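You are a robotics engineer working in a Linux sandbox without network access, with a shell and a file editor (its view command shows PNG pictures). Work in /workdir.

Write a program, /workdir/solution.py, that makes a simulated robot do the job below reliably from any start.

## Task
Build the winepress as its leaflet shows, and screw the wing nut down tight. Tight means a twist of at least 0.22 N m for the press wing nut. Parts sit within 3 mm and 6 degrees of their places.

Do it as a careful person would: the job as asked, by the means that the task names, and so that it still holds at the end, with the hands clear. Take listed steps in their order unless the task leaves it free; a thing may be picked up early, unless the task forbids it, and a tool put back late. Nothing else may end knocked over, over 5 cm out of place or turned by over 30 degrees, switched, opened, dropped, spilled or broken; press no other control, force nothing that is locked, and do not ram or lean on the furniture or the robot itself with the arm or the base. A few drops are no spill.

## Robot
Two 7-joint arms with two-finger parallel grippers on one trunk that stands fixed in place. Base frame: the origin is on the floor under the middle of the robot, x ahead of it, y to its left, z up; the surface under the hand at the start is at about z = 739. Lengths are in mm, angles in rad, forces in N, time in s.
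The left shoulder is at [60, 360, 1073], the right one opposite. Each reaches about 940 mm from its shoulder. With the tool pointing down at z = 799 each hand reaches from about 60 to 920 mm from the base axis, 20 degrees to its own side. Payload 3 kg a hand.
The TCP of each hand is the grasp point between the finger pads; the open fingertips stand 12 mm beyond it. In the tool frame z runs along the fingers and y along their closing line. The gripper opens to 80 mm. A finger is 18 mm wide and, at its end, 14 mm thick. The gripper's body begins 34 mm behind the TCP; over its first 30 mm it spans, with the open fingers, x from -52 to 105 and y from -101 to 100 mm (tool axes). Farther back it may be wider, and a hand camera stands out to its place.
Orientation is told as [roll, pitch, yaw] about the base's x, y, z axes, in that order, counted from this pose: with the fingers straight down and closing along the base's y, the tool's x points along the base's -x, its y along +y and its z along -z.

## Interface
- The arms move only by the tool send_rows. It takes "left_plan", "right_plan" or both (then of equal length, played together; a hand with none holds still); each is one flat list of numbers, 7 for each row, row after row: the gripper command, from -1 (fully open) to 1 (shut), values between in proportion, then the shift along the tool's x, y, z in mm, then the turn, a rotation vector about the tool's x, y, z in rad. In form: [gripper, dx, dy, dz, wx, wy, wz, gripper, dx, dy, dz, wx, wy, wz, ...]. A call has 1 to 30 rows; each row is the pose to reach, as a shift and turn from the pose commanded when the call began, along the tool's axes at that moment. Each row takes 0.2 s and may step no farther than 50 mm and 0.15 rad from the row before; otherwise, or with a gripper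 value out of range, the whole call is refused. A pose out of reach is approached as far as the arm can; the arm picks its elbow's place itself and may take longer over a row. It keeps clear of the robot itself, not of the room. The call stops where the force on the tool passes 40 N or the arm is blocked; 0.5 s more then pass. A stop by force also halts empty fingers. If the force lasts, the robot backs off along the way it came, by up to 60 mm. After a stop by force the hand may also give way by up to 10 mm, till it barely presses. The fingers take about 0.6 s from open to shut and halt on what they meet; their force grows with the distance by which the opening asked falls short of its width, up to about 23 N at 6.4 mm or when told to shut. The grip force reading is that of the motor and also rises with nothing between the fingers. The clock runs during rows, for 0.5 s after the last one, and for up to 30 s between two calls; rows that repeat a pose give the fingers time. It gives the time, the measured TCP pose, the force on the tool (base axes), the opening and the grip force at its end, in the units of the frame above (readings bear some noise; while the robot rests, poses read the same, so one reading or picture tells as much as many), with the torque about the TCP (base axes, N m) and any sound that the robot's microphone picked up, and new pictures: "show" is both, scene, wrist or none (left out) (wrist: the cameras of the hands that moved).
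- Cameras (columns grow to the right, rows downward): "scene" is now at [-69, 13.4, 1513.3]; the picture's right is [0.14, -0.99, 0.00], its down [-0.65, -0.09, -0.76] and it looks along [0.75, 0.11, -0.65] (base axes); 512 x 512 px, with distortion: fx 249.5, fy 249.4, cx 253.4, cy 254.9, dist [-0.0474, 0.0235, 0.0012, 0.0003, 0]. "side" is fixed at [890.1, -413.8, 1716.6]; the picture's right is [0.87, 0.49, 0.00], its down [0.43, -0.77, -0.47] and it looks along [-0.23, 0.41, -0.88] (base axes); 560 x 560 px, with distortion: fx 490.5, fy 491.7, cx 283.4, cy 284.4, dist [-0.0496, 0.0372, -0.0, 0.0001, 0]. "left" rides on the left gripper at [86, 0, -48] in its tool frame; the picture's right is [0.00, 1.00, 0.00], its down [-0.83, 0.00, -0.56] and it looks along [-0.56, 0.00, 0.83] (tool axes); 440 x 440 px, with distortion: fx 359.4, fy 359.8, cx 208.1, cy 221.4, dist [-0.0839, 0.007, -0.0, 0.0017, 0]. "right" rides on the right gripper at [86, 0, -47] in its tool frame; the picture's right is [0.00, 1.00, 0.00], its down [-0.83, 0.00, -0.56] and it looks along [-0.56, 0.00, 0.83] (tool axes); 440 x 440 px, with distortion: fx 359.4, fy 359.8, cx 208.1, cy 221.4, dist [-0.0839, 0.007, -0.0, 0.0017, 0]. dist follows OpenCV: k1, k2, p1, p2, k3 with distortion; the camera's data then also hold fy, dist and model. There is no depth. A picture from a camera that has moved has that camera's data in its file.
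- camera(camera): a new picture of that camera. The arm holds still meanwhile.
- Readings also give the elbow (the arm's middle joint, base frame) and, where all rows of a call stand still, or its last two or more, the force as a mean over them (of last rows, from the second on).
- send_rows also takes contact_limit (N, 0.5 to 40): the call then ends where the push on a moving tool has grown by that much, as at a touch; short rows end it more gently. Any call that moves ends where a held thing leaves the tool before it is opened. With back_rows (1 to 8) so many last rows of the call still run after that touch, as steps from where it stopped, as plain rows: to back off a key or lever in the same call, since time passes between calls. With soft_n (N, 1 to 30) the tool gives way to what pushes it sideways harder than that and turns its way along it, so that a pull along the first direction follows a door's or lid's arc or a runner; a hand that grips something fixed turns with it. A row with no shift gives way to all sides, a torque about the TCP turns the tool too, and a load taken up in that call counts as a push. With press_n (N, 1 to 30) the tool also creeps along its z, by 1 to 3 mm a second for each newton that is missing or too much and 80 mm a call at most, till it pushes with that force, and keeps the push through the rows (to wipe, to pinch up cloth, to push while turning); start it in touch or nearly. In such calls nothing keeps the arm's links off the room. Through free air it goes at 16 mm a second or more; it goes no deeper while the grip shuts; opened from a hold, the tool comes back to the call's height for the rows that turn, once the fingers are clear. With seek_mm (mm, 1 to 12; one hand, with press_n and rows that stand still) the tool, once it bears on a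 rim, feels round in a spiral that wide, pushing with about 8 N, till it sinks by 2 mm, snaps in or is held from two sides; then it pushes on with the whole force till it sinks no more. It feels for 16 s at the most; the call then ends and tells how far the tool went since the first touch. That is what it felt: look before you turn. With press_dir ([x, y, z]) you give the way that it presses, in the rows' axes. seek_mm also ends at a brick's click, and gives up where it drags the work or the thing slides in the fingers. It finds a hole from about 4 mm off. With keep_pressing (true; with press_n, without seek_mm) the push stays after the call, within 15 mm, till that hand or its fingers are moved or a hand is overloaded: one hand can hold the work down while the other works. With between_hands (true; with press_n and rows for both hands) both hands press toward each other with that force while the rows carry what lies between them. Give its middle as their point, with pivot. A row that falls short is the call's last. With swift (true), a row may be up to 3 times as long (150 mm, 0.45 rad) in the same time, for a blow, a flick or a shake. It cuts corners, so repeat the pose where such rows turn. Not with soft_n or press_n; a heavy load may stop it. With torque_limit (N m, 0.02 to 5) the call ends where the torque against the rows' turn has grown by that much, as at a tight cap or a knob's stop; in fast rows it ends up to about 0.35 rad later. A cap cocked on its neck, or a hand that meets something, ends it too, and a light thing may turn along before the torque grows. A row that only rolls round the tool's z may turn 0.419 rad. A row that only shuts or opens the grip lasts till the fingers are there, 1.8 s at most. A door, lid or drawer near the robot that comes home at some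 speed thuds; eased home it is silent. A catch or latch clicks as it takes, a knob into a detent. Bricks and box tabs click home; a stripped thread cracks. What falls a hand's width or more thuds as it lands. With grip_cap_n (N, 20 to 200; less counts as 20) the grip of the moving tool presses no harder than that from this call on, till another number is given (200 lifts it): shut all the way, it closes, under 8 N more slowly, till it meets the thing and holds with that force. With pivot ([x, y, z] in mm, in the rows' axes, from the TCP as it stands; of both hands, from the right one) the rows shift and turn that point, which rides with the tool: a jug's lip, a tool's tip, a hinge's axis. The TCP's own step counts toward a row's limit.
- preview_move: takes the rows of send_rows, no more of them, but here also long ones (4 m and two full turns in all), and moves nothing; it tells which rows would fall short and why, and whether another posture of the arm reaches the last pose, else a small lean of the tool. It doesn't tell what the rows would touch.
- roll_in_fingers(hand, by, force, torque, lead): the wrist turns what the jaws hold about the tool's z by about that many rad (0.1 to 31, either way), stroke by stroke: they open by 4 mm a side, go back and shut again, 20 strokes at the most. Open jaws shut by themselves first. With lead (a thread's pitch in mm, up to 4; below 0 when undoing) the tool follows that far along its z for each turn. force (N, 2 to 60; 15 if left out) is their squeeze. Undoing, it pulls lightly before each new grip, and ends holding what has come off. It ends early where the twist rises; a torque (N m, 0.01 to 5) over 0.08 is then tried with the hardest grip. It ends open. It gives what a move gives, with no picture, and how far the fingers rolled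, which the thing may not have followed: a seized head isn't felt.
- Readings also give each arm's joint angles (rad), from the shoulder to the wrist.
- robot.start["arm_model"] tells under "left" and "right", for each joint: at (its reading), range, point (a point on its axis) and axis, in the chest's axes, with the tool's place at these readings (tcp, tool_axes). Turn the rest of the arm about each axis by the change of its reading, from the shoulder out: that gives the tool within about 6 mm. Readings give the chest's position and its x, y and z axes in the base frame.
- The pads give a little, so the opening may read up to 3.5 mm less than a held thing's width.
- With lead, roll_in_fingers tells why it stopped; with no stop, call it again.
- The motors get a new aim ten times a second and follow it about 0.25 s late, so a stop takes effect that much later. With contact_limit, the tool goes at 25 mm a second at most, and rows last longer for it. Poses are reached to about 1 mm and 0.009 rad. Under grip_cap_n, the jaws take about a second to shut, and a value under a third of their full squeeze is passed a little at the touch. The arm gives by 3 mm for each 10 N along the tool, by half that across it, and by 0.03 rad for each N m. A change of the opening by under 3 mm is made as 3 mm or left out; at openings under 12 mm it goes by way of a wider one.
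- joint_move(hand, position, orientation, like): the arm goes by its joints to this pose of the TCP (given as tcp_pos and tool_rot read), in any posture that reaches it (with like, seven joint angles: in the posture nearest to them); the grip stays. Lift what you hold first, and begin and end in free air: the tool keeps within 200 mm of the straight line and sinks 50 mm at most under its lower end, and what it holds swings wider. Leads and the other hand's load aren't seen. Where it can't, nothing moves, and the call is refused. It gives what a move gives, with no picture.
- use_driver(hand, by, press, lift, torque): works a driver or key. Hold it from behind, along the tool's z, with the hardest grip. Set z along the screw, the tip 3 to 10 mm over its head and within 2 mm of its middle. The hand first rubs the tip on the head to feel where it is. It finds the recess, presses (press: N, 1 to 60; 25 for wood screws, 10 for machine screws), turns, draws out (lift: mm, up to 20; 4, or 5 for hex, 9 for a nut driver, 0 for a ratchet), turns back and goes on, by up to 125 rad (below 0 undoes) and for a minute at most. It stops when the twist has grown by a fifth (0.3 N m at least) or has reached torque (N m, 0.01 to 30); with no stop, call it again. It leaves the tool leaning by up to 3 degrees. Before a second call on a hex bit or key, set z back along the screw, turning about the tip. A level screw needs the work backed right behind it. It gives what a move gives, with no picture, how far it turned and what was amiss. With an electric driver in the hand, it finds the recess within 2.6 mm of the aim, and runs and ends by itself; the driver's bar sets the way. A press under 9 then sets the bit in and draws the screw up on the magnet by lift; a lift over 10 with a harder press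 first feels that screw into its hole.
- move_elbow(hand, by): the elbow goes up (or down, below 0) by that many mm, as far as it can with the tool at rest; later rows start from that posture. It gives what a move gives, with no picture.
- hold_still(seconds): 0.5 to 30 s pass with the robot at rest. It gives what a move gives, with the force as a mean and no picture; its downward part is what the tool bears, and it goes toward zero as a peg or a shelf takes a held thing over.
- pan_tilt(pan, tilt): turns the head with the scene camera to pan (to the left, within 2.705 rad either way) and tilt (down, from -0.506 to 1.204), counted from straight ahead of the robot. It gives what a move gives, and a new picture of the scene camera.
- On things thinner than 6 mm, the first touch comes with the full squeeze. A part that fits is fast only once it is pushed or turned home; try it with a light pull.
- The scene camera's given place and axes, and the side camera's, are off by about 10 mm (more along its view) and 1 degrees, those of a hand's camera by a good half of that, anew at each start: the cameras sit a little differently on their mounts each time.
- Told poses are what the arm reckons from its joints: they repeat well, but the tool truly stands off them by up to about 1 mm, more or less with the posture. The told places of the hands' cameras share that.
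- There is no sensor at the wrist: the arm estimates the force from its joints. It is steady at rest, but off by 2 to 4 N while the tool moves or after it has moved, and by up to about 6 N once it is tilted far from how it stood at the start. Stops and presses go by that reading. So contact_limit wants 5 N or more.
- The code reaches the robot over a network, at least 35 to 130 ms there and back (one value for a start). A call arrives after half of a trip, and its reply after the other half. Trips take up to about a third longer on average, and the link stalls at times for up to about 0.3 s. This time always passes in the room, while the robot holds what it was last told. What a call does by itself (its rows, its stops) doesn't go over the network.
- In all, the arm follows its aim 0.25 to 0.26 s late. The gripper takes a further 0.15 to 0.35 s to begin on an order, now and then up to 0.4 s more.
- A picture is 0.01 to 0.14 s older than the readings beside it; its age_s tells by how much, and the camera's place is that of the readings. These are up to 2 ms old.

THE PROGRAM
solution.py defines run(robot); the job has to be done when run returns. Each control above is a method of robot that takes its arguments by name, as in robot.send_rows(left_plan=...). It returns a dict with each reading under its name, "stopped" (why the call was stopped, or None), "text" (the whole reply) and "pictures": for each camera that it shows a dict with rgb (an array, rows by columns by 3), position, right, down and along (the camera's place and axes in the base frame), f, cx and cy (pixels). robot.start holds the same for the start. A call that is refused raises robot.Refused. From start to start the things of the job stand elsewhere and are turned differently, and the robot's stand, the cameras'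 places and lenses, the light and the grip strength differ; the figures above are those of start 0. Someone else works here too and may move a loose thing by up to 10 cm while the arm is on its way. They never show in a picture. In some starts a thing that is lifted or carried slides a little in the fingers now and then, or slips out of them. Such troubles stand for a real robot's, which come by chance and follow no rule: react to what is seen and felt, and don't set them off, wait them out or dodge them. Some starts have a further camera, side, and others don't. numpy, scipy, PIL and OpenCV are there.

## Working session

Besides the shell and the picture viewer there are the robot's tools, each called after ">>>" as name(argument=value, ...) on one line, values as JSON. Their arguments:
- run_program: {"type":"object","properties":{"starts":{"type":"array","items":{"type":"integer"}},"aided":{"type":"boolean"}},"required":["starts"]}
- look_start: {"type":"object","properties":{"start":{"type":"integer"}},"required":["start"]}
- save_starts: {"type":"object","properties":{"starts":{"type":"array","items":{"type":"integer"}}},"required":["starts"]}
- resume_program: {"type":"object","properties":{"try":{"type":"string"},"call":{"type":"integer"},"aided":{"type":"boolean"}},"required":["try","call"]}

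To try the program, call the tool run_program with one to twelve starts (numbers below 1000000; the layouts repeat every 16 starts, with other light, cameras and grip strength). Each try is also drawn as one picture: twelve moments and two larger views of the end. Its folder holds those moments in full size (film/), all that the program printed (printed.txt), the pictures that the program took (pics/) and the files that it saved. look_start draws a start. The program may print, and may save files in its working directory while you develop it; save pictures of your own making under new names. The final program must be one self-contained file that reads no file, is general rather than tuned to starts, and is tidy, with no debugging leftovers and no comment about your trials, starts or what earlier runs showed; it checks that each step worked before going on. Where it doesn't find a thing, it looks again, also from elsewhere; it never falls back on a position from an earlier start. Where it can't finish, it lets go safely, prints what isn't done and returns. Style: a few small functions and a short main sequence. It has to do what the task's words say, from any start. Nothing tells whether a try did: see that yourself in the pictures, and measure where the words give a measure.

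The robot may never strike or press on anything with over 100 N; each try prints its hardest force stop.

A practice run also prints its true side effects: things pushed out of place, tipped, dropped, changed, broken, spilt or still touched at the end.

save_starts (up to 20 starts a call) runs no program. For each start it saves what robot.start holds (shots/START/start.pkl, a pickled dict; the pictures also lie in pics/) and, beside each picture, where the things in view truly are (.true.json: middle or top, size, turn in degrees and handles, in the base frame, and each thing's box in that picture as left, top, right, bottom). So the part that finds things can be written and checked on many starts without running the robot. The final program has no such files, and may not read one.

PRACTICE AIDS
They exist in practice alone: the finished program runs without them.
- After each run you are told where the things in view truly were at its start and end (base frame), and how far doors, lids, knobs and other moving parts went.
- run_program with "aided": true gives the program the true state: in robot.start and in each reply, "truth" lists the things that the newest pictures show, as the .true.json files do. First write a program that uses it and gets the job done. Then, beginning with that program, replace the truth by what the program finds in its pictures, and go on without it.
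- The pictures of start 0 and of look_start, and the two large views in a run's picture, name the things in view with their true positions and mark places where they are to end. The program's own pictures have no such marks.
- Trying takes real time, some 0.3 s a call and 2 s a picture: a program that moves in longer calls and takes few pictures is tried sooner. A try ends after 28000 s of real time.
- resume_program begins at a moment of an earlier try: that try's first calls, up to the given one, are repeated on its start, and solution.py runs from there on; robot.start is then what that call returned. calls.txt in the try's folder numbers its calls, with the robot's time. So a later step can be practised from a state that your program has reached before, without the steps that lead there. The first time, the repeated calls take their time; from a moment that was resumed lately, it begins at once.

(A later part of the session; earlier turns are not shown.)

```bash
cd /workdir && cat src/a_geometry.py src/b_models.py
```

```text
"""Builds the winepress from its parts and screws the wing nut down.

Things are found by fitting their known shapes to the edges in the hand cameras' pictures. Each
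part is carried along a path that is checked against all else, and is looked at once it is placed.
Lengths are in mm, angles in rad; a pose is a 4 x 4 matrix in the base frame.
"""
from contextlib import suppress
from functools import cache
from itertools import chain, product
from typing import NamedTuple

import cv2
import numpy as np
from numpy import pi
from numpy.linalg import inv, norm
from scipy.spatial import ConvexHull, KDTree
from scipy.spatial.transform import Rotation

# ------------------------------------------------------------------------------------------ poses

DOWN = np.diag([-1.0, 1.0, -1.0])


def spin(vector):
    return Rotation.from_rotvec(vector).as_matrix()


def twist(pose):
    return Rotation.from_matrix(pose[:3, :3]).as_rotvec()


def frame(place=(0, 0, 0), axes=np.eye(3)):
    pose = np.eye(4)
    pose[:3, :3], pose[:3, 3] = axes, place
    return pose


def upright(x=0, y=0, z=0, yaw=0):
    return frame((x, y, z), spin([0, 0, yaw]))


def nudge(step):
    return frame(step[:3], spin(step[3:]))


def raised(pose, by):
    return upright(z=by) @ pose


def apply(pose, points):
    return np.asarray(points, float) @ pose[:3, :3].T + pose[:3, 3]


def wrap(angle):
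    return (angle + pi) % (2 * pi) - pi


def yaw_and_lean(axes):
    """Splits a rotation into a turn about z and a following turn about a level axis."""
    lean = np.cross([0, 0, 1], axes[:, 2])
    lean *= np.arctan2(norm(lean), axes[2, 2]) / max(norm(lean), 1e-9)
    level = spin(-lean) @ axes
    return np.arctan2(level[1, 0], level[0, 0]), lean


def apart(a, b):
    """The distance and the angle between two poses."""
    return norm(a[:3, 3] - b[:3, 3]), norm(twist(inv(a) @ b))


# ----------------------------------------------------------------------------------------- solids


def loft(*levels):
    """The corners of a stack of rectangles, each given as z, x0, x1, y0, y1."""
    return np.array([(x, y, z) for z, x0, x1, y0, y1 in levels for x in (x0, x1) for y in (y0, y1)], float)


def box(x0, x1, y0, y1, z0, z1):
    return loft((z0, x0, x1, y0, y1), (z1, x0, x1, y0, y1))


def prism(outline, z0, z1):
    return np.array([(x, y, z) for x, y in outline for z in (z0, z1)], float)


def lathe(*levels, angles=np.arange(36) * pi / 18):
    """The corners of a turned body, with each level given as z, radius."""
    return np.array([(r * np.cos(a), r * np.sin(a), z) for z, r in levels for a in angles])


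def hollow(*levels, gap=0.0, count=48):
    """The convex pieces of a turned body with a hole; a gap may open it toward -x."""
    angles = np.linspace(gap - pi, pi - gap, count + 1)
    return [lathe(*levels, angles=angles[i:i + 2]) for i in range(count)]


def ring(r0, r1, z0, z1, gap=0.0):
    return hollow((z0, r0), (z0, r1), (z1, r0), (z1, r1), gap=gap)


def turned(corners, yaw):
    return apply(upright(yaw=yaw), corners)


class Solid:
    """A union of convex solids, each given by its corners."""

    def __init__(self, solids):
        self.corners, self.hulls = solids, [ConvexHull(corners) for corners in solids]
        planes = [np.unique(hull.equations.round(4), axis=0) for hull in self.hulls]
        self.planes = np.vstack(planes).astype(np.float32)
        self.firsts = np.cumsum([0] + [len(p) for p in planes[:-1]])
        self.bounds = np.array([np.vstack(solids).min(0), np.vstack(solids).max(0)])

    def heights(self, points):
        return points.astype(np.float32) @ self.planes[:, :3].T + self.planes[:, 3]

    def holds(self, points, margin=0.0):
        return (np.maximum.reduceat(self.heights(points), self.firsts, axis=1) < margin).any(1)

    def hides(self, eye, points):
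        """Which of the points the shape hides from the eye."""
        a, b = self.heights(points) + 0.08, self.heights(eye[None])
        with np.errstate(divide="ignore", invalid="ignore"):
            t = a / (a - b)
        enter = np.maximum.reduceat(np.where(a > 0, np.where(b > 0, 9, t), 0), self.firsts, axis=1)
        leave = np.minimum.reduceat(np.where((a <= 0) & (b > 0), t, 1), self.firsts, axis=1)
        return (enter < leave).any(1)


class Shape(Solid):
    """A solid with points along its edges and all over it. Its rounded solids show their outline
    alone, and its blind ones only hide things. It counts as seen where a picture confirms the
    share `clear` of its edges."""

    def __init__(self, colour, solids, rounded=(), blind=(), pitch=2.5, clear=0.52):
        super().__init__([*solids, *rounded, *blind])
        self.colour, self.clear = colour, clear
        rows = [list(self.edge_rows(hull, pitch)) for hull in self.hulls[:len(solids) + len(rounded)]]
        soft = np.repeat(np.arange(len(rows)) >= len(solids), list(map(len, rows)))
        rows = np.array(list(chain(*rows)))
        point, _, n1, n2 = np.hsplit(rows, 4)
        cos = (n1 * n2).sum(1, keepdims=True)
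        in1, in2 = (n2 - cos * n1) / np.sqrt(1 - cos ** 2), (n1 - cos * n2) / np.sqrt(1 - cos ** 2)
        seam = self.holds(point + 0.6 * in1 - 0.15 * n1) | self.holds(point + 0.6 * in2 - 0.15 * n2)
        keep = ~(seam | self.holds(point + 0.15 * (n1 + n2)))
        self.points, self.tangents, self.n1, self.n2 = np.hsplit(rows[keep], 4)
        self.sharp = cos[keep, 0] < 0.93
        self.crisp = self.sharp & ~soft[keep]
        faces = [self.face_points(hull.points[face]) for hull in self.hulls for face in hull.simplices]
        cloud = np.vstack([self.points, *self.corners, *faces])
        self.cloud = cloud[np.unique((cloud / 3).round(), axis=0, return_index=True)[1]]

    @staticmethod
    def edge_rows(hull, pitch):
        """Yields points on the hull's edges, each with its tangent and the two faces' normals."""
        for face, corner in product(range(len(hull.simplices)), range(3)):
            other = hull.neighbors[face, corner]
            n1, n2 = hull.equations[[face, other], :3]
            if other > face and n1 @ n2 < 0.9999:
                a, b = hull.points[np.delete(hull.simplices[face], corner)]
                count = round(norm(b - a) / pitch)
                for i in range(count):
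                    yield [*(a + (b - a) * (i + 0.5) / count), *((b - a) / norm(b - a)), *n1, *n2]

    @staticmethod
    def face_points(triangle):
        count = int(np.sqrt(norm(np.cross(*(triangle[1:] - triangle[0])))) / 10)
        shares = [(i, j, count - i - j) for i in range(count + 1) for j in range(count + 1 - i)]
        return np.array(shares) @ triangle / count if count else triangle


# ------------------------------------------------------------------------------------- the things
# Each shape has its origin at its foot. The press has its spout toward -x and its rib along y.

TABLE = 739.0
FLOOR = 56.0
SOCKET_RADIUS, SOCKET_DEPTH = 69.0, 18.0
SPINDLE_TOP = FLOOR + 124.7
SLOTS = [upright(x, 0, 10) for x in (-100, -50, 0, 50, 100)]


def press_shapes():
    """The whole base, and its spout alone, which tells its turn."""
    top, bevel = FLOOR + SOCKET_DEPTH, FLOOR + SOCKET_DEPTH - 2.6
    inner = loft((FLOOR, 59, 63.69, -9.2, 9.2), (bevel, 59, 63.7, -9.2, 9.2), (top, 59, 62.5, -9.2, 9.2))
    outer = loft((FLOOR, 74.4, 80.4, -11.2, 11.2), (bevel, 74.4, 80.4, -11.2, 11.2), (top, 76, 80.4, -11.2, 11.2))
    wedge = np.array([(x, side * (y + more), z) for z, more in ((FLOOR, 1.1), (bevel, 1.1), (top, 0))
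                      for x, y in ((67.3, 2.4), (78.4, 5.9)) for side in (-1, 1)])
    sockets = [turned(solid, (k + shift) * pi / 5)
               for k in range(10) for solid, shift in ((inner, 0), (outer, 0), (wedge, 0.5))]
    spout = [np.array([(x, side * y, FLOOR + z) for y in (13.3, 17.1)
                       for x, z in ((-94, 15), (-94, -2), (-122, 4.7), (-122, -2.8))]) for side in (-1, 1)]
    rib = box(-2.1, 2.1, -55.9, 55.9, FLOOR, FLOOR + 7.5)
    spindle = lathe((FLOOR, 6.1), (SPINDLE_TOP - 4.4, 6.1), (SPINDLE_TOP, 4.2), angles=np.arange(18) * pi / 9)
    rim, pan = ring(93.9, 98.2, FLOOR - 2, FLOOR + 14.9, gap=0.15), lathe((FLOOR - 2, 95), (FLOOR, 95))
    legs = [turned(loft((0, 82, 108, -12, 12), (FLOOR - 8, 68, 88, -9, 9)), k * 2 * pi / 3) for k in range(3)]
    return Shape("red", [*rim, *sockets, *spout, rib, spindle], blind=[pan, *legs]), Shape("red", spout, blind=[pan])


def notched_bar(y0, y1, z0, top):
    floor = top - 5
    lips = [loft((floor - 1, s * 37.2, s * 42.3, y0, y1), (floor, s * 37.2, s * 42.3, y0, y1),
                 (top, s * 38.4, s * 42.3, y0, y1)) for s in (-1, 1)]
    tooth = loft((floor - 1, -15.2, 15.2, y0, y1), (floor, -15.2, 15.2, y0, y1), (top, -14.2, 14.2, y0, y1))
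    return [box(-42.3, 42.3, y0, y1, z0, floor), tooth, *lips]


def board_solids():
    arc = lathe((0, 56.5), angles=np.linspace(0.044, pi - 0.044, 25))[:, :2]
    outlines = ([*arc[:12], (8, 2.5), (5, 8.2)], [*arc[13:], (-8, 2.5), (-5, 8.2)], [*arc[11:14], (5, 8.2), (-5, 8.2)])
    return notched_bar(15.6, 35.7, 12.8, 34) + [prism(outline, 0, 13.8) for outline in outlines]


def stave_solids():
    return [loft((0, -5, 5, -17, 17), (89, -5, 5, -17, 17), (98, -2, 2, -13, 13)), box(-10.7, 10.7, -3, 3, 60, 66)]


def plate_solids():
    """The disc and its hub, with a thin disc on that to stand for the mouth of the hole."""
    mouth = lathe((20, 6.7), (20.8, 6.7), angles=np.arange(18) * pi / 9)
    return [lathe((0, 40.2), (6, 40.2)), lathe((5, 17), (20.5, 17)), mouth]


def nut_shape():
    hub = hollow((0, 6.3), (0, 13.8), (1.2, 15), (21, 15), (22.2, 13.8), (22.2, 7.5), (20.9, 6.3), count=32)
    wing = np.vstack([box(11, 42, -3.2, 3.2, 9.2, 19.3), box(14, 39, -6.1, 6.1, 9.2, 19.3),
                      box(14, 39, -3.2, 3.2, 6.3, 22.1)])
    return Shape("red", hub, rounded=[wing, turned(wing, pi)], pitch=1.5, clear=0.45)


RACK_SOLID = box(-124.5, 124.5, -32, 32, 0, 23.3)
PRESS, SPOUT = press_shapes()
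RACK = Shape("wood", [RACK_SOLID])
FULL_RACK = Shape("wood", [RACK_SOLID] + [apply(slot, solid) for slot in SLOTS for solid in stave_solids()])
LEAFLET = Shape("grey", [apply(nudge([0, 0, 0, 0, 0.49, 0]), box(0, 1.5, -210, 210, 0, 297))], pitch=5)
BOARD = Shape("plum", board_solids(), pitch=1.5)
BLOCK = Shape("wood", notched_bar(-10.1, 10.1, 0, 30), pitch=1.5)
STAVE = Shape("wood", stave_solids(), pitch=1.5)
HOOP = Shape("grey", ring(77.3, 80.3, 0, 15.5) + [box(s * 79, s * 106, -6.1, 6.1, 0, 15.2) for s in (-1, 1)], clear=0.4)
PLATE = Shape("grey", plate_solids(), pitch=1.5, clear=0.4)
NUT = nut_shape()

# The logarithms of red over green and of red over blue, less those of the table.
TINTS = {"table": (0, 0), "grey": (0.11, 0), "wood": (0.36, 0.52), "plum": (0.4, 0.25), "red": (0.65, 0.6)}


def finger_boxes(gap):
    """The fingers in the tool frame, as x0, x1, y0, y1, z0, z1."""
    steps = ((9, 14, -7, 11.5), (10, 20, -15, -7), (11, 26, -35, -15))
    return [(-x, x, *sorted((s * gap / 2, s * (gap / 2 + y))), z0, z1) for s in (-1, 1) for x, y, z0, z1 in steps]


BODY_BOXES = [(-22, 22, -102, 102, -50, -34), (-26, 26, -102, 102, -72, -50), (-32, 32, -102, 102, -110, -72),
              (-54, -22, -17, 17, -82, -38), (66, 107, -17, 17, -84, -43), (22, 70, -9, 9, -100, -58),
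              (-52, 52, -52, 52, -260, -104), (-92, 92, -40, 40, -150, -116), (-40, 40, -92, 92, -150, -116),
              (-72, 72, -72, 72, -150, -116)]
```

```bash
cd /workdir && cat src/c_vision.py
```

```text
# ----------------------------------------------------------------------------------------- seeing

EDGE_NOISE = 1.5
CELL = 2.0


class View:
    """A picture of a hand camera."""

    def __init__(self, picture, hand):
        axes = np.array([picture["right"], picture["down"], picture["along"]]).T
        self.told = frame(picture["position"], Rotation.from_matrix(axes).as_matrix())
        self.hand, self.tool = hand, hand.pose
        self.focal = np.array([picture["f"], picture.get("fy", picture["f"])])
        self.centre = np.array([picture["cx"], picture["cy"]])
        self.lens = np.array(picture.get("dist", np.zeros(5)), float)
        colour = cv2.GaussianBlur(np.log(picture["rgb"].astype(np.float32) + 12), (0, 0), 0.7)
        grey = colour.mean(2, keepdims=True)
        self.image = np.dstack([grey, 2 * (colour - grey)])
        self.twin = None  # an image with another background; only edges that it shows too then count
        self.tint = cv2.blur(colour[..., :1] - colour[..., 1:], (2, 2))
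        self.fingers = Solid([box(*np.add(b, (-1.5, 1.5, 0, 0, -1, 1))) for b in finger_boxes(hand.gap)])

    @property
    def pose(self):
        return self.told @ self.hand.mount

    def pixels(self, points):
        local = apply(inv(self.pose), points)
        x, y = np.clip(local[..., :2] / np.maximum(local[..., 2:], 1), -1.5, 1.5).T
        k1, k2, p1, p2, k3 = self.lens
        r = x * x + y * y
        scale = 1 + r * (k1 + r * (k2 + r * k3))
        bent = [x * scale + 2 * p1 * x * y + p2 * (r + 2 * x * x), y * scale + p1 * (r + 2 * y * y) + 2 * p2 * x * y]
        return np.array(bent).T * self.focal + self.centre

    def coloured(self, colour):
        """1 on and next to the pixels of that colour."""
        distances = {name: norm(self.tint - self.hand.table_tint - tint, axis=2) for name, tint in TINTS.items()}
        mask = (distances[colour] < np.min(list(distances.values()), axis=0) + 0.03).astype(np.uint8)
        return cv2.dilate(cv2.medianBlur(mask, 3), np.ones((5, 5))).astype(np.float32)

    def cover(self, solids, margin=0):
        """The pixels that these convex solids cover."""
        mask = np.zeros(self.image.shape[:2], np.uint8)
        for corners in solids:
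            cv2.fillConvexPoly(mask, cv2.convexHull(self.pixels(corners).round().astype(np.int32)), 1)
        return cv2.dilate(mask, np.ones((2 * margin + 1,) * 2))

    def open_pixels(self, hidden=()):
        """1 where neither a finger nor one of the hidden things is in the way."""
        things = [(self.fingers, self.tool), *hidden]
        mask = 1 - self.cover([apply(pose, corners) for shape, pose in things for corners in shape.corners], margin=3)
        return cv2.erode(mask, np.ones((5, 5)), borderValue=0).astype(np.float32)

    def visible(self, shape, pose, others=()):
        """The indices of the shape's edge points that show as edges in this picture."""
        eye = apply(inv(pose), self.pose[:3, 3])
        sight = eye - shape.points
        sight /= norm(sight, axis=1, keepdims=True)
        face1, face2 = (sight * shape.n1).sum(1), (sight * shape.n2).sum(1)
        facing = np.where(shape.crisp, np.maximum(face1, face2) > 0.12, face1 * face2 < 0)
        pixels = self.pixels(apply(pose, shape.points))
        seen = np.flatnonzero(facing & ((pixels > 3) & (pixels < np.subtract(self.image.shape[1::-1], 4))).all(1))
        for other, place in [(self.fingers, self.tool), (shape, pose), *others]:
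            relative = inv(place) @ pose
            seen = seen[~other.hides(apply(relative, eye), apply(relative, shape.points[seen]))]
        return seen

    def profiles(self, pixels, normals, offsets):
        """The strength of edges across the normals, at these offsets from the pixels."""
        line = pixels[:, None] + offsets[:, None] * normals[:, None]
        across, along = 0.5 * normals[:, None], 1.3 * normals[:, None, ::-1] * [1, -1]
        steps = [sum(sample(image, line + k * along + across) - sample(image, line + k * along - across)
                     for k in (-1, 0, 1)) for image in (self.image, self.twin) if image is not None]
        return norm(steps, axis=3).min(0) / 3


def sample(image, pixels):
    return cv2.remap(image, pixels.astype(np.float32), None, cv2.INTER_CUBIC)


class Belief:
    """What is known of some unknowns: their mean and covariance."""

    def __init__(self, spread):
        self.mean, self.cov = np.zeros(len(spread)), np.diag(np.square(spread))

    def update(self, view, shape, place, others=()):
        """Fits the shape, which stands at place(unknowns), to a view. Returns how many of its
        edge points lie on edges of the picture, and how many should."""
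        x, cov, root = self.mean, self.cov, np.linalg.cholesky(self.cov)
        for reach in (0, 3, 2, 1.5, 1.5):
            if reach in (0, 3):
                seen = view.visible(shape, place(x), others)
            if len(seen) < 20:
                return np.zeros(2)
            pixels, normals, slopes = linearise(view, shape, seen, place, x)
            if not reach:
                x = x + rough_step(view, pixels, normals, slopes, cov)
                continue
            offsets, strengths = nearest_edges(view, pixels, normals, reach)
            step = np.zeros(len(x))
            for _ in range(4):
                weights = strengths / (1 + (4 * (offsets - slopes @ step) / reach) ** 2) / EDGE_NOISE ** 2
                cov = inv(inv(self.cov) + slopes.T @ (weights[:, None] * slopes))
                step = cov @ (slopes.T @ (weights * offsets) + inv(self.cov) @ (self.mean - x))
            x = x + step
        self.mean, self.cov = x, cov
        hits = (strengths * (abs(offsets - slopes @ step) < 0.8)) @ importance(slopes @ root)
        coloured = sample(view.coloured(shape.colour), pixels[None]).mean()
        return np.array([hits * min(1, coloured / 0.75), len(seen)])


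def linearise(view, shape, seen, place, x):
    """The edge points' pixels and normals, and how each unknown moves them along the normals."""
    points = shape.points[seen]
    pixels = view.pixels(apply(place(x), points))
    tangents = view.pixels(apply(place(x), points + shape.tangents[seen] / 2)) - pixels
    normals = tangents[:, ::-1] * [-1, 1] / (norm(tangents, axis=1, keepdims=True) + 1e-9)
    slopes = [((view.pixels(apply(place(x + 1e-4 * unit), points)) - pixels) * normals).sum(1) / 1e-4
              for unit in np.eye(len(x))]
    return pixels, normals, np.array(slopes).T


def importance(slopes):
    """How much each edge point tells that the others don't; short edges get their say this way."""
    shares = (slopes @ inv(slopes.T @ slopes + 20 * np.eye(slopes.shape[1])) * slopes).sum(1) + 1e-9
    return shares / shares.mean()


def rough_step(view, pixels, normals, slopes, cov):
    """Tries many likely changes of the unknowns; returns the one that puts most points on edges."""
    some = slice(None, None, len(pixels) // 500 + 1)
    slopes, root = slopes[some], np.linalg.cholesky(cov)
    reach = int(np.clip(3 * norm(slopes @ root, axis=1).max(), 4, 60))
    edges = view.profiles(pixels[some], normals[some], np.arange(-reach, reach + 0.1, 0.5))
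    edges = np.maximum(edges - cv2.blur(edges, (17, 1)), 0)
    edges *= importance(slopes @ root)[:, None] / (edges + 0.03)
    random, best = np.random.default_rng(0), np.zeros((1, len(cov)))
    for spread in (1.2, 0.5, 0.25, 0.12):
        tries = np.vstack([best, best[random.integers(len(best), size=1500)]
                           + spread * random.normal(size=(1500, len(cov)))])
        columns = np.clip(2 * (tries @ (slopes @ root).T + reach) + 0.5, 0, 4 * reach).astype(int)
        blurred = cv2.GaussianBlur(edges, (0, 1), max(1, 0.2 * spread * reach))
        merit = blurred[np.arange(len(edges)), columns].mean(1) * np.exp(-0.008 * (tries ** 2).sum(1))
        best = tries[np.argsort(-merit)[:20]]
    return root @ best[0]


def nearest_edges(view, pixels, normals, reach):
    """The offset to the best edge near each pixel, and its clearness from 0 to 1."""
    offsets = np.arange(-reach - 0.5, reach + 0.6, 0.5)
    edges = view.profiles(pixels, normals, offsets)
    before, here, after = edges[:, :-2], edges[:, 1:-1], edges[:, 2:]
    merit = np.sqrt(here) * np.exp(-0.7 * (offsets[1:-1] / reach) ** 2) * ((here >= before) & (here > after))
    best = np.arange(len(pixels)), merit.argmax(1)
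    shift = 0.25 * (before - after)[best] / np.minimum((before - 2 * here + after)[best], -1e-6)
    found = merit[best] > 0
    return (offsets[1:-1][best[1]] + shift) * found, np.clip((here[best] - 0.012) / 0.04, 0, 1) * found


def fit(shape, pose, views, spread, others=(), axes=None):
    """The best pose near the given one, and the share of the shape's edges that the views confirm.
    The spread is that of the shifts and turns in the frame axes, by default a level one at the pose."""
    axes = frame(pose[:3, 3]) if axes is None else axes
    belief = Belief(spread)

    def place(x):
        return axes @ nudge(x) @ inv(axes) @ pose

    hits, points = sum(belief.update(view, shape, place, others) for view in views)
    return place(belief.mean), hits / max(points, 40)


class Search:
    """Looks for a shape on a stretch of the table, by the level edges that several views show."""

    def __init__(self, shape, views, area, known=()):
        self.shape, self.views = shape, views
        self.grid = np.moveaxis(np.mgrid[area[0]:area[1]:CELL, area[2]:area[3]:CELL], 0, 2)
        self.masks = [np.dstack([view.open_pixels(known), view.coloured(shape.colour)]) for view in views]
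        self.levels = {}

    def edge_maps(self, height):
        """For each of 12 directions, how clearly an edge of that direction shows in each cell."""
        if height not in self.levels:
            points = np.dstack([self.grid, np.full(self.grid.shape[:2], TABLE + height)])
            angles = np.arange(12)[:, None, None].astype(np.float32) * pi / 12
            total, count = 0, 0.2
            for view, mask in zip(self.views, self.masks):
                pixels = view.pixels(points)
                flat = sample(view.image, pixels)
                free, coloured = np.moveaxis(sample(mask, pixels) > 0.7, 2, 0)
                gx, gy = cv2.Sobel(flat, -1, 0, 1, scale=1 / 8), cv2.Sobel(flat, -1, 1, 0, scale=1 / 8)
                cos, sin = (gy * gy - gx * gx).sum(2), -2 * (gx * gy).sum(2)
                size = np.hypot(cos, sin) + 1e-9
                match = np.maximum((cos * np.cos(2 * angles) + sin * np.sin(2 * angles)) / size, 0) ** 2
                total, count = total + match * (free * coloured * size / (size + 0.002)), count + free
            self.levels[height] = (total / count).astype(np.float32)
        return self.levels[height]

    def candidates(self, rest, count):
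        """The likeliest poses of the shape, lying on the table as rest tells, with their merits."""
        shape = self.shape
        points, tangents = apply(rest, shape.points), shape.tangents @ rest[:3, :3].T
        upward = np.maximum(shape.n1 @ rest[2, :3], shape.n2 @ rest[2, :3]) > 0.4
        keep = np.flatnonzero(upward & shape.sharp & (abs(tangents[:, 2]) < 0.25) & (points[:, 2] < 120))
        keep = keep[~shape.hides(apply(inv(rest), [0, 0, 1e4]), shape.points[keep])]
        keep = keep[np.random.default_rng(0).permutation(len(keep))[:240]]
        points, directions = points[keep], np.arctan2(tangents[keep, 1], tangents[keep, 0])
        pad, (rows, columns) = int(norm(points[:, :2], axis=1).max() / CELL) + 2, self.grid.shape[:2]
        heights = (points[:, 2] / 3).round() * 3
        maps = {h: np.pad(self.edge_maps(h), ((0, 0), (pad, pad), (pad, pad))) for h in set(heights)}
        best, best_yaw = np.zeros((2, rows, columns), np.float32)
        for yaw in np.arange(-pi, pi, 1.3 / pad):
            merit = np.zeros((rows, columns), np.float32)
            cells = (turned(points, yaw)[:, :2] / CELL).round().astype(int) + pad
            for (i, j), height, direction in zip(cells, heights, np.round((directions + yaw) * 12 / pi)):
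                merit += maps[height][int(direction) % 12, i:i + rows, j:j + columns]
            best_yaw[merit > best] = yaw
            best = np.maximum(best, merit)
        peaks = np.argwhere(best == cv2.dilate(best, np.ones((9, 9))))
        peaks = sorted(map(tuple, peaks), key=lambda cell: -best[cell])[:count]
        return [(upright(*self.grid[cell], TABLE, best_yaw[cell]) @ rest, best[cell] / len(points)) for cell in peaks]


class Hunt:
    """Looks for a part that may lie any way up, also on other things, by the edges in several views
    that none of the known things accounts for."""

    def __init__(self, shape, views, known):
        self.shape, self.views, self.random = shape, views, np.random.default_rng(0)
        self.distances = [self.strange_edges(view, known) for view in views]
        self.some = self.random.choice(np.flatnonzero(shape.sharp), 70, replace=False)

    def strange_edges(self, view, known):
        """For each of 8 directions, each pixel's distance to such an edge of that direction."""
        gx, gy = cv2.Sobel(view.image, -1, 1, 0, scale=1 / 8), cv2.Sobel(view.image, -1, 0, 1, scale=1 / 8)
        doubled = ((gx + 1j * gy) ** 2).sum(2)
        slope = 1000 * np.sqrt(doubled)
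        edges = cv2.Canny(slope.real.astype(np.int16), slope.imag.astype(np.int16), 15, 30, L2gradient=True) > 0
        free = view.open_pixels() * view.coloured(self.shape.colour)
        for shape, pose in known:
            seen = view.visible(shape, pose, [other for other in known if other[1] is not pose])
            ends = [view.pixels(apply(pose, shape.points[seen] + k * shape.tangents[seen])) for k in (-1.5, 1.5)]
            cv2.polylines(free, list(np.stack(ends, 1).round().astype(np.int32)), False, 0, thickness=4)
        masks = [edges & (free > 0) & (np.cos(np.angle(doubled) - pi - k * pi / 4) > 0.6) for k in range(8)]
        return np.array([cv2.distanceTransform((~mask).astype(np.uint8), cv2.DIST_L2, 3) for mask in masks])

    def look_up(self, index, points, tangents=None):
        """How far the points are from strange edges in one view, in mm, and which are in its picture."""
        view, distances = self.views[index], self.distances[index]
        pixels = view.pixels(points)
        cells = np.clip(pixels.round(), 0, np.subtract(distances.shape[:0:-1], 1)).astype(int)
        if tangents is None:
            distances = distances.min(0)[cells[..., 1], cells[..., 0]]
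        else:
            way = view.pixels(points + tangents) - pixels
            directions = (np.arctan2(way[..., 1], way[..., 0]) * 8 / pi).round().astype(int) % 8
            distances = distances[directions, cells[..., 1], cells[..., 0]]
        return distances * norm(points - view.pose[:3, 3], axis=-1) / view.focal[0], (abs(cells - pixels) < 1).all(-1)

    def seeds(self, area, count):
        """Points in the room, drawn where the views agree on a strange edge."""
        points = np.mgrid[area[0]:area[1]:4, area[2]:area[3]:4, TABLE + 2:TABLE + 170:4].reshape(3, -1).T
        total, views = 0, 0.7
        for index in range(len(self.views)):
            distances, inside = self.look_up(index, points)
            total, views = total + inside * np.exp(-(distances / 2.5) ** 2), views + inside
        chances = (total / views) ** 5 + 1e-12
        return self.random.choice(points, count, p=chances / chances.sum())

    def merits(self, places, turns, blur):
        """The share of the shape's edges that lie near strange ones, for each of many poses."""
        shape, axes = self.shape, turns.as_matrix()
        points, tangents = (v[self.some] @ axes.transpose(0, 2, 1) for v in (shape.points, shape.tangents))
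        total, count = 0, 20
        for index, view in enumerate(self.views):
            sight = (view.pose[:3, 3] - places)[:, None] @ axes - shape.points[self.some]
            facing = np.maximum((sight * shape.n1[self.some]).sum(2), (sight * shape.n2[self.some]).sum(2)) > 0
            distances, inside = self.look_up(index, points + places[:, None], tangents)
            total += (facing * inside / (1 + (distances / blur) ** 2)).sum(1)
            count += (facing * inside).sum(1)
        sunk = np.maximum(TABLE - 2 - places[:, 2] - points[..., 2].min(1), 0)
        return total / count - 0.02 * sunk

    def guesses(self, seeds, ups):
        """Poses with a point of the shape at each seed; half of them have one of the ups upward."""
        count, random = len(seeds), self.random
        directions = np.where(random.random((count, 1)) < 0.5, random.choice(ups, count), random.normal(size=(count, 3)))
        polar = np.arctan2(np.hypot(*directions.T[:2]), directions[:, 2])
        angles = [random.uniform(-pi, pi, count), -polar, -np.arctan2(directions[:, 1], directions[:, 0])]
        turns = Rotation.from_euler("ZYZ", np.transpose(angles))
        return seeds - turns.apply(random.choice(self.shape.points, count)), turns

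    def candidates(self, area, ups):
        """The likeliest poses: many guesses, of which the best are improved step by step."""
        places, turns = self.guesses(self.seeds(area, 60000), ups)
        merits = np.concatenate([self.merits(places[i:i + 3000], turns[i:i + 3000], 5) for i in range(0, 60000, 3000)])
        middle = self.shape.bounds.mean(0)
        for keep, size in zip(np.geomspace(200, 12, 16).astype(int), np.geomspace(6, 0.8, 16)):
            best = np.argsort(-merits)[:keep].repeat(30)
            steps = size * self.random.normal(size=(len(best), 6)) * (self.random.random((len(best), 6)) < 0.5)
            steps[::30] = 0
            middles = places[best] + turns[best].apply(middle + steps[:, :3])
            turns = turns[best] * Rotation.from_rotvec(steps[:, 3:] / 25)
            places = middles - turns.apply(middle)
            merits = self.merits(places, turns, 0.7 + 0.7 * size)
            best = merits.reshape(-1, 30).argmax(1) + 30 * np.arange(keep)
            places, turns, merits = places[best], turns[best], merits[best]
        return [frame(place, axes) for place, axes in zip(places, turns.as_matrix())]
```

```bash
cd /workdir && cat src/d_arm.py src/e_plan.py
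```

```text
# ------------------------------------------------------------------------------------------- arms

SIDES = {"left": 1, "right": -1}
CAMERA_PLACE = np.array([86.0, 0.0, -47.5])
CAMERA_SLANT = 0.597
REST_JOINTS = [-0.29, -0.5, 0.0, 2.55, 0.0, 1.1, -0.29]


class Trouble(Exception):
    """A step did not work."""


class Stuck(Trouble):
    """An arm did not get where it was to go."""


class Lost(Trouble):
    """A part is not where it was thought to be."""

    def __init__(self, part):
        super().__init__(f"the {part.kind.name} is not where it was")
        self.part = part


def tool_pose(place, yaw, lean=(0, 0, 0)):
    return frame(place, spin(lean) @ spin([0, 0, yaw]) @ DOWN)


def viewpoint(target, distance, yaw, slant):
    """The tool pose from which its camera sees the target, slant rad off the plumb line."""
    heading = spin([0, 0, yaw])
    axes = heading @ spin([0, CAMERA_SLANT - slant, 0]) @ DOWN
    eye = np.asarray(target) - distance * heading @ [np.sin(slant), 0, -np.cos(slant)]
    return frame(eye - axes @ CAMERA_PLACE, axes)


class Hand:
    """One arm with its gripper and camera."""

    def __init__(self, robot, side):
        self.robot, self.side, self.sign = robot, side, SIDES[side]
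        self.reading = dict(robot.start)
        self.shoulder = np.add(self.reading["chest position"], [60, 360 * self.sign, 0])
        self.aim, self.rest = self.pose, tool_pose((430, 470 * self.sign, 1060), 0)
        self.opening = 80.0
        self.load, self.held = None, None  # the part in the fingers and its pose in the tool frame
        self.mount = np.eye(4)
        self.table_tint = np.zeros(2)

    def read(self, name):
        return np.array(self.reading[f"{self.side}_{name}"], float)

    @property
    def pose(self):
        return frame(self.read("tcp_pos"), Rotation.from_euler("xyz", self.read("tool_rot")).as_matrix() @ DOWN)

    @property
    def gap(self):
        return float(self.read("finger_gap"))

    def call(self, control, **arguments):
        try:
            reply = getattr(self.robot, control)(**arguments)
        except self.robot.Refused as refusal:
            raise Stuck(f"{control} was refused: {refusal}") from refusal
        self.reading.update(reply)
        return reply

    def wrist_turn(self, pose):
        """The last joint's angle at this pose, counted from the middle of its range."""
        arm = pose[:3, 3] - 207 * pose[:3, 2] - self.shoulder
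        x, y, _ = (arm - [0, 0, 0.55 * norm(arm[:2])]) @ pose[:3, :3]
        return wrap(0.785 * self.sign - np.arctan2(y, -x))

    def heading(self, pose):
        """The tool's lean, and its yaw with as many whole turns as the wrist needs for it."""
        yaw, lean = yaw_and_lean(pose[:3, :3] @ DOWN)
        x, y, _ = pose[:3, 3] - self.shoulder
        rough = np.arctan2(y, x) - 0.785 * self.sign + self.wrist_turn(pose)
        return rough + wrap(yaw - rough), lean

    def wrist(self, pose):
        """Where the forearm ends at this pose."""
        flange = pose[:3, 3] - 207 * pose[:3, 2]
        inward = self.shoulder - flange
        inward -= (inward @ pose[:3, 2]) * pose[:3, 2]
        return flange + 88 * inward / norm(inward)

    def spare_reach(self, pose):
        """By how much the arm could still stretch at this pose."""
        return 719.4 - norm(self.wrist(pose) - self.shoulder)

    def reaches(self, pose):
        return self.spare_reach(pose) > 8 and abs(self.wrist_turn(pose)) < 2.92

    def between(self, a, b, step, turn):
        """Poses from after a up to b, turning the way that the wrist allows."""
        (yaw, lean_a), (yaw_b, lean_b) = self.heading(a), self.heading(b)
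        by = yaw_b - yaw
        count = int(max(apart(a, b)[0] / step, np.hypot(by, norm(lean_b - lean_a)) / turn)) + 1
        return [tool_pose(a[:3, 3] + t * (b - a)[:3, 3], yaw + t * by, lean_a + t * (lean_b - lean_a))
                for t in np.arange(1, count + 1) / count]

    def play(self, poses, **options):
        """Runs through the poses; returns why the arm stopped early, or None."""
        for first in range(0, len(poses), 30):
            batch = poses[first:first + 30]
            steps = [inv(self.aim) @ pose for pose in batch]
            rows = [float(v) for s in steps for v in (1 - self.opening / 40, *s[:3, 3], *twist(s))]
            reply = self.call("send_rows", **{f"{self.side}_plan": rows}, **options)
            distance, angle = apart(self.pose, batch[-1])
            stopped = reply["stopped"] or ("it fell short" if distance > 8 or angle > 0.08 else None)
            self.aim = self.pose if stopped else batch[-1]
            if self.load:
                self.load.pose = self.pose @ self.held
                if self.gap < 2:
                    raise Lost(self.load)
            if stopped:
                return stopped
        return None

    def move(self, *targets, step=40.0, turn=0.14):
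        poses = [self.aim]
        for target in targets:
            poses += self.between(poses[-1], target, step, turn) + [target]
        stopped = self.play(poses[1:])
        if stopped:
            raise Stuck(f"the {self.side} arm stopped on its way: {stopped}")

    def settle(self, target):
        """Moves a short way, slowly, and corrects what the arm's friction leaves of it."""
        self.move(target, step=10, turn=0.06)
        for _ in range(4):
            distance, angle = apart(self.pose, target)
            if distance < 0.4 and angle < 0.004:
                break
            error = inv(self.pose) @ target
            self.play([target @ nudge(0.6 * np.r_[error[:3, 3], twist(error)])] * 2)
            self.aim = target

    def lower(self, target, force=8.0):
        """Goes gently to the target; tells whether it met something on the way."""
        poses = self.between(self.aim, target, 4, 0.03)
        return self.play(poses + [target], contact_limit=force) is not None

    @property
    def wound(self):
        """Whether the upper arm has turned far from its plain posture, toward the shoulder's stops."""
        return abs(self.read("joint angles")[2]) > 0.9

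    def unwind(self):
        """Takes the plain posture at the resting place."""
        self.call("joint_move", hand=self.side, position=self.rest[:3, 3].tolist(), orientation=[0, 0, 0],
                  like=REST_JOINTS)
        self.aim = self.pose

    def feel_in(self):
        """Presses the load down on the rim that it has met, and feels round for the hole."""
        self.play([self.aim] * 2, press_n=8, seek_mm=4, press_dir=[-float(v) for v in self.aim[2, :3]])
        self.aim = self.pose

    def open(self, opening):
        self.opening, self.load = float(min(opening, 80)), None
        self.play([self.aim] * 2)

    def shut(self, part):
        self.opening, self.load, self.held = 0.0, part, inv(self.pose) @ part.pose
        self.play([self.aim] * 2)

    def look(self):
        self.call("hold_still", seconds=0.5)
        picture = self.call("camera", camera=self.side)["pictures"][self.side]
        return View(picture, self)


# --------------------------------------------------------------------------------------- planning

LOOK_HEIGHT = 55.0
MEETING_PLACE = (620, 0, 1000)


class Grip(NamedTuple):
    """A way to hold a part: the tool's pose in the part's frame, the width between the pads and how
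    much wider they open on the way to it. A rough grip only serves to shift the part on the table."""
    pose: np.ndarray
    width: float
    cost: float
    play: float
    rough: bool


def pinches(centre, yaw, width, tilts, offset=0.0, cost=0.0, play=14.0, rough=False):
    """Grips from both sides that close across the yaw, with the fingertips down to the centre's
    height. Offset and tilt both go away from the camera's side."""
    poses = [frame((offset, 0, 11.5 * np.cos(t) + 9 * abs(np.sin(t))), spin([0, t, 0]) @ DOWN) for t in tilts]
    return [Grip(upright(*centre, yaw + side) @ pose, width, cost + abs(tilt) - 0.2 * tilt, play, rough)
            for side in (0, pi) for pose, tilt in zip(poses, tilts)]


def swivels(centres, turn, width, cost=1.0):
    """Rough grips from all round the closing line, which the turn takes from the part's y axis."""
    return [Grip(frame(centre, spin(turn) @ spin([0, angle, 0])) @ upright(z=-back, yaw=side),
                 width, cost + 0.05 * back, 14.0, True)
            for centre in centres for angle in np.arange(36) * pi / 18 for side in (0, pi) for back in (3, 8)]


def resting(shape, up):
    """The pose of a shape that rests on level ground with this direction upward."""
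    axes = Rotation.align_vectors([[0, 0, 1]], [up])[0].as_matrix()
    low, high = np.sort(np.vstack(shape.corners) @ axes.T, axis=0)[[0, -1]]
    return frame([*-(low + high)[:2] / 2, -low[2]], axes)


class Kind(NamedTuple):
    """A sort of part. It looks the same after each of its turns. It comes in over its seat at hover,
    begins to engage entry mm above the seat, is let go slide mm above it, and sits if it is then seen
    within slack mm. When it has fallen over it is righted with the further grips, by way of the
    poses in which one of the ups points upward."""
    name: str
    shape: Shape
    grips: list
    turns: tuple = (0, pi)
    hover: tuple = (0, 0, 16)
    entry: float = 5.0
    slide: float = 0.0
    slack: float = 2.5
    further_grips: list = []
    ups: tuple = ()


ROUND = tuple(np.arange(12) * pi / 6)
TILTS = (0, 0.2, -0.2, 0.35, -0.35, 0.5, -0.5)
BOARD_GRIPS = [*pinches((0, 25.65, 20.5), 0, 20.1, (0.3, 0.4, 0.55), offset=26),
               *pinches((0, 25.65, 20.5), 0, 20.1, TILTS, cost=0.5)]
BOARD_SWIVELS = swivels([(0, 29.5, 7)], (0, 0, 0), 54)
BLOCK_GRIPS = [*pinches((0, 0, 8), 0, 20.2, (0.3, 0.4, 0.55), offset=26),
               *pinches((0, 0, 8), 0, 20.2, TILTS, cost=0.5),
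               *pinches((0, 0, 26), pi / 2, 30, TILTS, cost=2, play=8, rough=True),
               *pinches((39.9, 0, 26), pi / 2, 5, TILTS, cost=4, play=8, rough=True),
               *pinches((-39.9, 0, 26), pi / 2, 5, TILTS, cost=4, play=8, rough=True)]
BLOCK_SWIVELS = [*swivels([(-28, 0, 13), (0, 0, 15), (28, 0, 13)], (0, 0, 0), 20.2),
                 *swivels([(-10, 0, 15), (10, 0, 15)], (pi / 2, 0, 0), 30)]
STAVE_GRIPS = [*pinches((0, 0, 80), pi / 2, 10, (0, 0.15, -0.15, 0.3, -0.3)),
               *pinches((0, 0, 70), 0, 34, TILTS, cost=0.6)]
STAVE_SWIVELS = [*swivels([(0, 0, z) for z in (12, 45, 78)], (0, 0, 0), 34),
                 *swivels([(0, 0, z) for z in (12, 42, 83)], (0, 0, pi / 2), 10)]
HOOP_GRIPS = [grip for x in (-91.5, 91.5) for grip in pinches((x, 0, 8), pi / 2, 29, TILTS)]
LUG_GRIPS = pinches((0, 0, 4), 0, 12, TILTS, offset=-94)
PLATE_GRIPS = [grip for yaw in ROUND[:6] for grip in pinches((0, 0, 10.5), yaw, 34, (*TILTS, 0.62, 0.75))]
NUT_GRIPS = pinches((0, 0, 4.5), 0, 30, TILTS)
NUT_SWIVELS = [*swivels([(-32, 0, 14), (32, 0, 14)], (0, 0, 0), 12.2),
               *swivels([(-32, 0, 14), (32, 0, 14)], (pi / 2, 0, 0), 15.8)]

BOARDS = Kind("board", BOARD, BOARD_GRIPS, turns=(0,), hover=(0, 7, 27), entry=18,
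              further_grips=BOARD_SWIVELS, ups=((0, 0, -1),))
BLOCKS = Kind("block", BLOCK, BLOCK_GRIPS, further_grips=BLOCK_SWIVELS,
              ups=((1, 0, 0), (-1, 0, 0), (0, 1, 0), (0, -1, 0), (0, 0, -1)))
STAVES = Kind("stave", STAVE, STAVE_GRIPS, hover=(0, 0, 27), entry=18, slide=5, slack=4.5,
              further_grips=STAVE_SWIVELS, ups=((1, 0, 0.095), (-1, 0, 0.095)))
HOOPS = Kind("hoop", HOOP, HOOP_GRIPS, hover=(0, 0, 42), entry=32, slide=25.5, slack=1.6)
PLATES = Kind("plate", PLATE, PLATE_GRIPS, turns=ROUND, hover=(0, 0, 50), entry=41)
NUTS = Kind("wing nut", NUT, NUT_GRIPS, turns=ROUND, hover=(0, 0, 19), entry=9.5, slack=4,
            further_grips=NUT_SWIVELS, ups=((0, 0, -1), *product((-0.22, 0.22), (-1, 1), (0,))))


class Thing:
    """Something on the table; a part has a kind."""

    def __init__(self, shape, pose, kind=None):
        self.shape, self.pose, self.kind = shape, pose, kind

    @property
    def middle(self):
        return apply(self.pose, self.shape.bounds.mean(0))

    @property
    def fallen(self):
        return self.pose[2, 2] < 0.99


class Move(NamedTuple):
    """A hand takes a part to a goal: a seat, a place on the table, or a place in the air, where the
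    other hand takes it over by the next grip."""
    hand: Hand
    part: Thing
    grip: Grip
    goal: np.ndarray
    to_seat: bool = False
    next_grip: Grip = None

    @property
    def release(self):
        """The part's pose when it is let go."""
        return raised(self.goal, self.part.kind.slide * self.to_seat)


def gripper_boxes(gap):
    return np.array(finger_boxes(gap) + [np.add(b, (-2, 2) * 3) for b in BODY_BOXES])


@cache
def gripper_shape(gap):
    return Shape("grey", [box(*sides) for sides in gripper_boxes(gap)], pitch=4)


def load_box(shape, held):
    """The box round a held part, in the tool frame."""
    corners = apply(held, np.vstack(shape.corners))
    return np.array([corners.min(0), corners.max(0)]).T.ravel()


def drawn_back(pose, by):
    """The tool's pose moved upward, but square to the line on which the fingers close."""
    way = [0, 0, 1] - pose[2, 1] * pose[:3, 1]
    return frame(by * way / norm(way)) @ pose


def backed(pose, by):
    """The tool's pose moved back along its fingers."""
    return pose @ upright(z=-by)


def release_gap(grip):
    return grip.width + 6


class Room:
    """The things that a hand has to keep clear of."""

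    def __init__(self, things):
        self.cloud = np.vstack([apply(thing.pose, thing.shape.cloud) for thing in things]).astype(np.float32)

    def clearance(self, pose, boxes, floor=TABLE):
        """How near the boxes, which ride on the pose, come to anything, up to 25 mm."""
        middles, halves = (boxes[:, 1::2] + boxes[:, ::2]) / 2, (boxes[:, 1::2] - boxes[:, ::2]) / 2
        lowest = (apply(pose, middles)[:, 2] - halves @ abs(pose[2, :3])).min()
        if lowest < floor:
            return 0.0
        near = apply(inv(pose), self.cloud[self.cloud[:, 2] > lowest - 25])
        near = near[((near > boxes[:, ::2].min(0) - 25) & (near < boxes[:, 1::2].max(0) + 25)).all(1)]
        gaps = [np.square(np.maximum(abs(near - middle) - half, 0)).sum(1).min(initial=625)
                for middle, half in zip(middles, halves)]
        return min(np.sqrt(min(gaps)), lowest - floor)

    def hazard(self, hand, pose, gap):
        """The cost of going down to a pose with the fingers so wide; infinite if it can't be done."""
        lean = np.arccos(np.clip(-pose[2, 2], -1, 1))
        if lean > 0.95 or not (hand.reaches(pose) and hand.reaches(drawn_back(pose, LOOK_HEIGHT))):
            return np.inf
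        least, boxes = 25.0, gripper_boxes(gap)
        for height in (0, 12, 25, 45, 70, 100):
            least = min(least, self.clearance(drawn_back(pose, height), boxes))
            if least < 0.5:
                return np.inf
        if norm(self.cloud - hand.wrist(pose), axis=1).min() < 85:
            return np.inf
        stretch = 30 - hand.spare_reach(drawn_back(pose, LOOK_HEIGHT))
        excess = [3 - least, stretch, abs(hand.wrist_turn(pose)) - 2.7, lean - 0.55]
        return np.maximum(excess, 0) @ [0.3, 0.02, 2, 2]

    def route(self, hand, start, end, boxes, margin):
        """The corners of the lowest free way up, across and down, or None. Where the arm can't go as
        high as that at full stretch, the way across bends in toward the shoulder."""
        ups = [[pose] + [raised(pose, by) for by in range(12, 360, 12) if hand.spare_reach(raised(pose, by)) > margin]
               for pose in (start, end)]
        for bend, height in product((0, 60, 150), min(start[2, 3], end[2, 3]) + np.arange(0, 360, 12)):
            up, over = (min(poses, key=lambda pose: abs(pose[2, 3] - height)) for poses in ups)
            way = hand.between(up, over, 15, 0.12)
            corners = [up, over]
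            if bend:
                middle = way[len(way) // 2]
                inward = (hand.shoulder - middle[:3, 3]) * [1, 1, 0]
                corners.insert(1, raised(frame(bend * inward / norm(inward)) @ middle, max(0, height - middle[2, 3])))
                way = hand.between(up, corners[1], 15, 0.12) + hand.between(corners[1], over, 15, 0.12)
            if (all(hand.spare_reach(pose) > margin / 2 for pose in way)
                    and all(self.clearance(pose, boxes, TABLE + 30) > 6 + margin for pose in [up, *way[::-1]])):
                return [*corners, end]
        return None


def grip_costs(bench, part, poses, grips, taking):
    """For each pose of the part, each hand and each grip, the cost of taking or leaving it there."""
    others = [thing for thing in bench.things if thing is not part]
    rooms = (Room([*others, Thing(part.shape, pose)]) for pose in poses)
    return np.array([[[room.hazard(hand, pose @ grip.pose, grip.width + grip.play if taking else release_gap(grip))
                       for grip in grips] for hand in bench.hands] for pose, room in zip(poses, rooms)])


def seat_costs(bench, part, goals, grips):
    """For each goal in the press, each hand and each grip, the cost of setting the part in. The goals
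    are left to the hand that is nearer to them."""
    costs = grip_costs(bench, part, [raised(goal, part.kind.slide) for goal in goals], grips, taking=False)
    distances = np.array([[norm(goal[:2, 3] - hand.shoulder[:2]) for hand in bench.hands] for goal in goals])
    bias = np.maximum(0, 0.9 + 0.004 * (distances - distances[:, ::-1]))
    return costs + bias[..., None] + [np.inf if grip.rough else 0 for grip in grips]


def best_move(bench, part, grips, goals, costs, to_seat, limit=99.0):
    """The cheapest move of the part for which there is a free way, given the costs at its goals."""
    turns = np.array([apart(part.pose, goal)[1] for goal in goals])[:, None, None]
    costs = costs + grip_costs(bench, part, [part.pose], grips, taking=True) + [g.cost for g in grips] + 0.05 * turns
    room = bench.room(part)
    for goal, hand, grip in zip(*np.unravel_index(np.argsort(costs, axis=None)[:25], costs.shape)):
        if costs[goal, hand, grip] > limit:
            break
        move = Move(bench.hands[hand], part, grips[grip], goals[goal], to_seat)
        boxes = np.vstack([gripper_boxes(move.grip.width), load_box(part.shape, inv(move.grip.pose))])
        if room.route(move.hand, part.pose @ move.grip.pose, move.release @ move.grip.pose, boxes, margin=8):
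            return move
    return None


def free_places(bench, part, ups):
    """Poses in which the part could wait on the table, at the few spots with the most room."""
    taken = KDTree(bench.room(part).cloud[:, :2])
    spots = np.array(list(product(range(590, 860, 20), range(-380, 520, 20))))
    merits, chosen = np.minimum(taken.query(spots)[0], 150) - 0.1 * norm(spots - (650, 100), axis=1), []
    for spot in spots[np.argsort(-merits)]:
        if len(chosen) < 5 and all(norm(spot - other) > 130 for other in chosen):
            chosen.append(spot)
    rests = [resting(part.shape, up) for up in [(0, 0, 1), *ups]]
    places = [upright(*spot, TABLE, yaw) @ rest for spot in chosen for rest in rests for yaw in np.arange(8) * pi / 4]
    return [place for place in places if taken.query(apply(place, part.shape.points[::5])[:, :2])[0].min() > 15]


def detour(bench, part, goals):
    """The first move of the cheapest chain of moves by way of the table to one of the goals, or None."""
    grips = part.kind.grips + (part.kind.further_grips if part.fallen else [])
    places = free_places(bench, part, part.kind.ups if part.fallen else ())
    if not places:
        return None
    waits = grip_costs(bench, part, places, grips, taking=True)
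    moves = waits + [grip.cost + 2 for grip in grips]
    onward = (moves + seat_costs(bench, part, goals, grips).min(0)).min((1, 2))
    for _ in range(3):
        onward = np.minimum(onward, (moves + (waits + onward[:, None, None]).min(0)).min((1, 2)))
    return best_move(bench, part, grips, places, waits + onward[:, None, None], to_seat=False)


def can_meet(first, second):
    """Whether two grippers can come to these grips on one part, and leave them, without touching."""
    for still, moving in ((first, second), (second, first)):
        room = Room([Thing(gripper_shape(still.width), still.pose)])
        boxes = gripper_boxes(moving.width + moving.play)
        if any(room.clearance(backed(moving.pose, by), boxes, -np.inf) < 3 for by in (0, 20, 40, 70)):
            return False
    return True


def meeting_poses(giver, first, second):
    """Poses of a part in the air at which two grips on it point down and in from either side."""
    a, b = first.pose[:3, 2], second.pose[:3, 2]
    axes = Rotation.align_vectors([(0, 0, -1), (0, -giver.sign, 0)], [a + b, a - b])[0].as_matrix()
    return [frame(MEETING_PLACE, spin([0, 0, yaw]) @ spin([0, -0.2, 0]) @ axes) for yaw in (0, 0.4, -0.4)]


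def turn_over(bench, part):
    """A move by which the part gets to the other hand, held so that it can be stood up, or None."""
    firsts, seconds = part.kind.further_grips, [grip for grip in part.kind.grips if not grip.rough]
    costs = grip_costs(bench, part, [part.pose], firsts, taking=True)[0] + [grip.cost for grip in firsts]
    spreads = np.array([[np.arccos(np.clip(a.pose[:3, 2] @ b.pose[:3, 2], -1, 1)) for b in seconds] for a in firsts])
    costs = costs[..., None] + [grip.cost for grip in seconds] + np.where(abs(spreads - 2) < 0.8, spreads, np.inf)
    for hand, i, j in zip(*np.unravel_index(np.argsort(costs, axis=None), costs.shape)):
        if costs[hand, i, j] == np.inf:
            break
        giver, first, second = bench.hands[hand], firsts[i], seconds[j]
        for pose in meeting_poses(giver, first, second):
            turns = giver.wrist_turn(pose @ first.pose), bench.other(giver).wrist_turn(pose @ second.pose)
            if np.abs(turns).max() < 2.5 and can_meet(first, second):
                return Move(giver, part, first, pose, next_grip=second)
    return None


def plan(bench, parts, seats):
    """The next move: a part straight to a seat, the farthest part first, or else a way round."""
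    kind = parts[0].kind
    goals = [seat @ upright(yaw=turn) for seat in seats for turn in kind.turns]
    parts = sorted(parts, key=lambda part: -min(norm(part.pose[:2, 3] - h.shoulder[:2]) for h in bench.hands))
    costs = seat_costs(bench, parts[0], goals, kind.grips)
    moves = chain((best_move(bench, part, kind.grips, goals, costs, to_seat=True, limit=3.5) for part in parts),
                  (detour(bench, part, goals) for part in parts[::-1]),
                  (best_move(bench, part, kind.grips, goals, costs, to_seat=True) for part in parts),
                  (turn_over(bench, part) for part in parts if part.fallen and kind.further_grips))
    return next(filter(None, moves), None)
```

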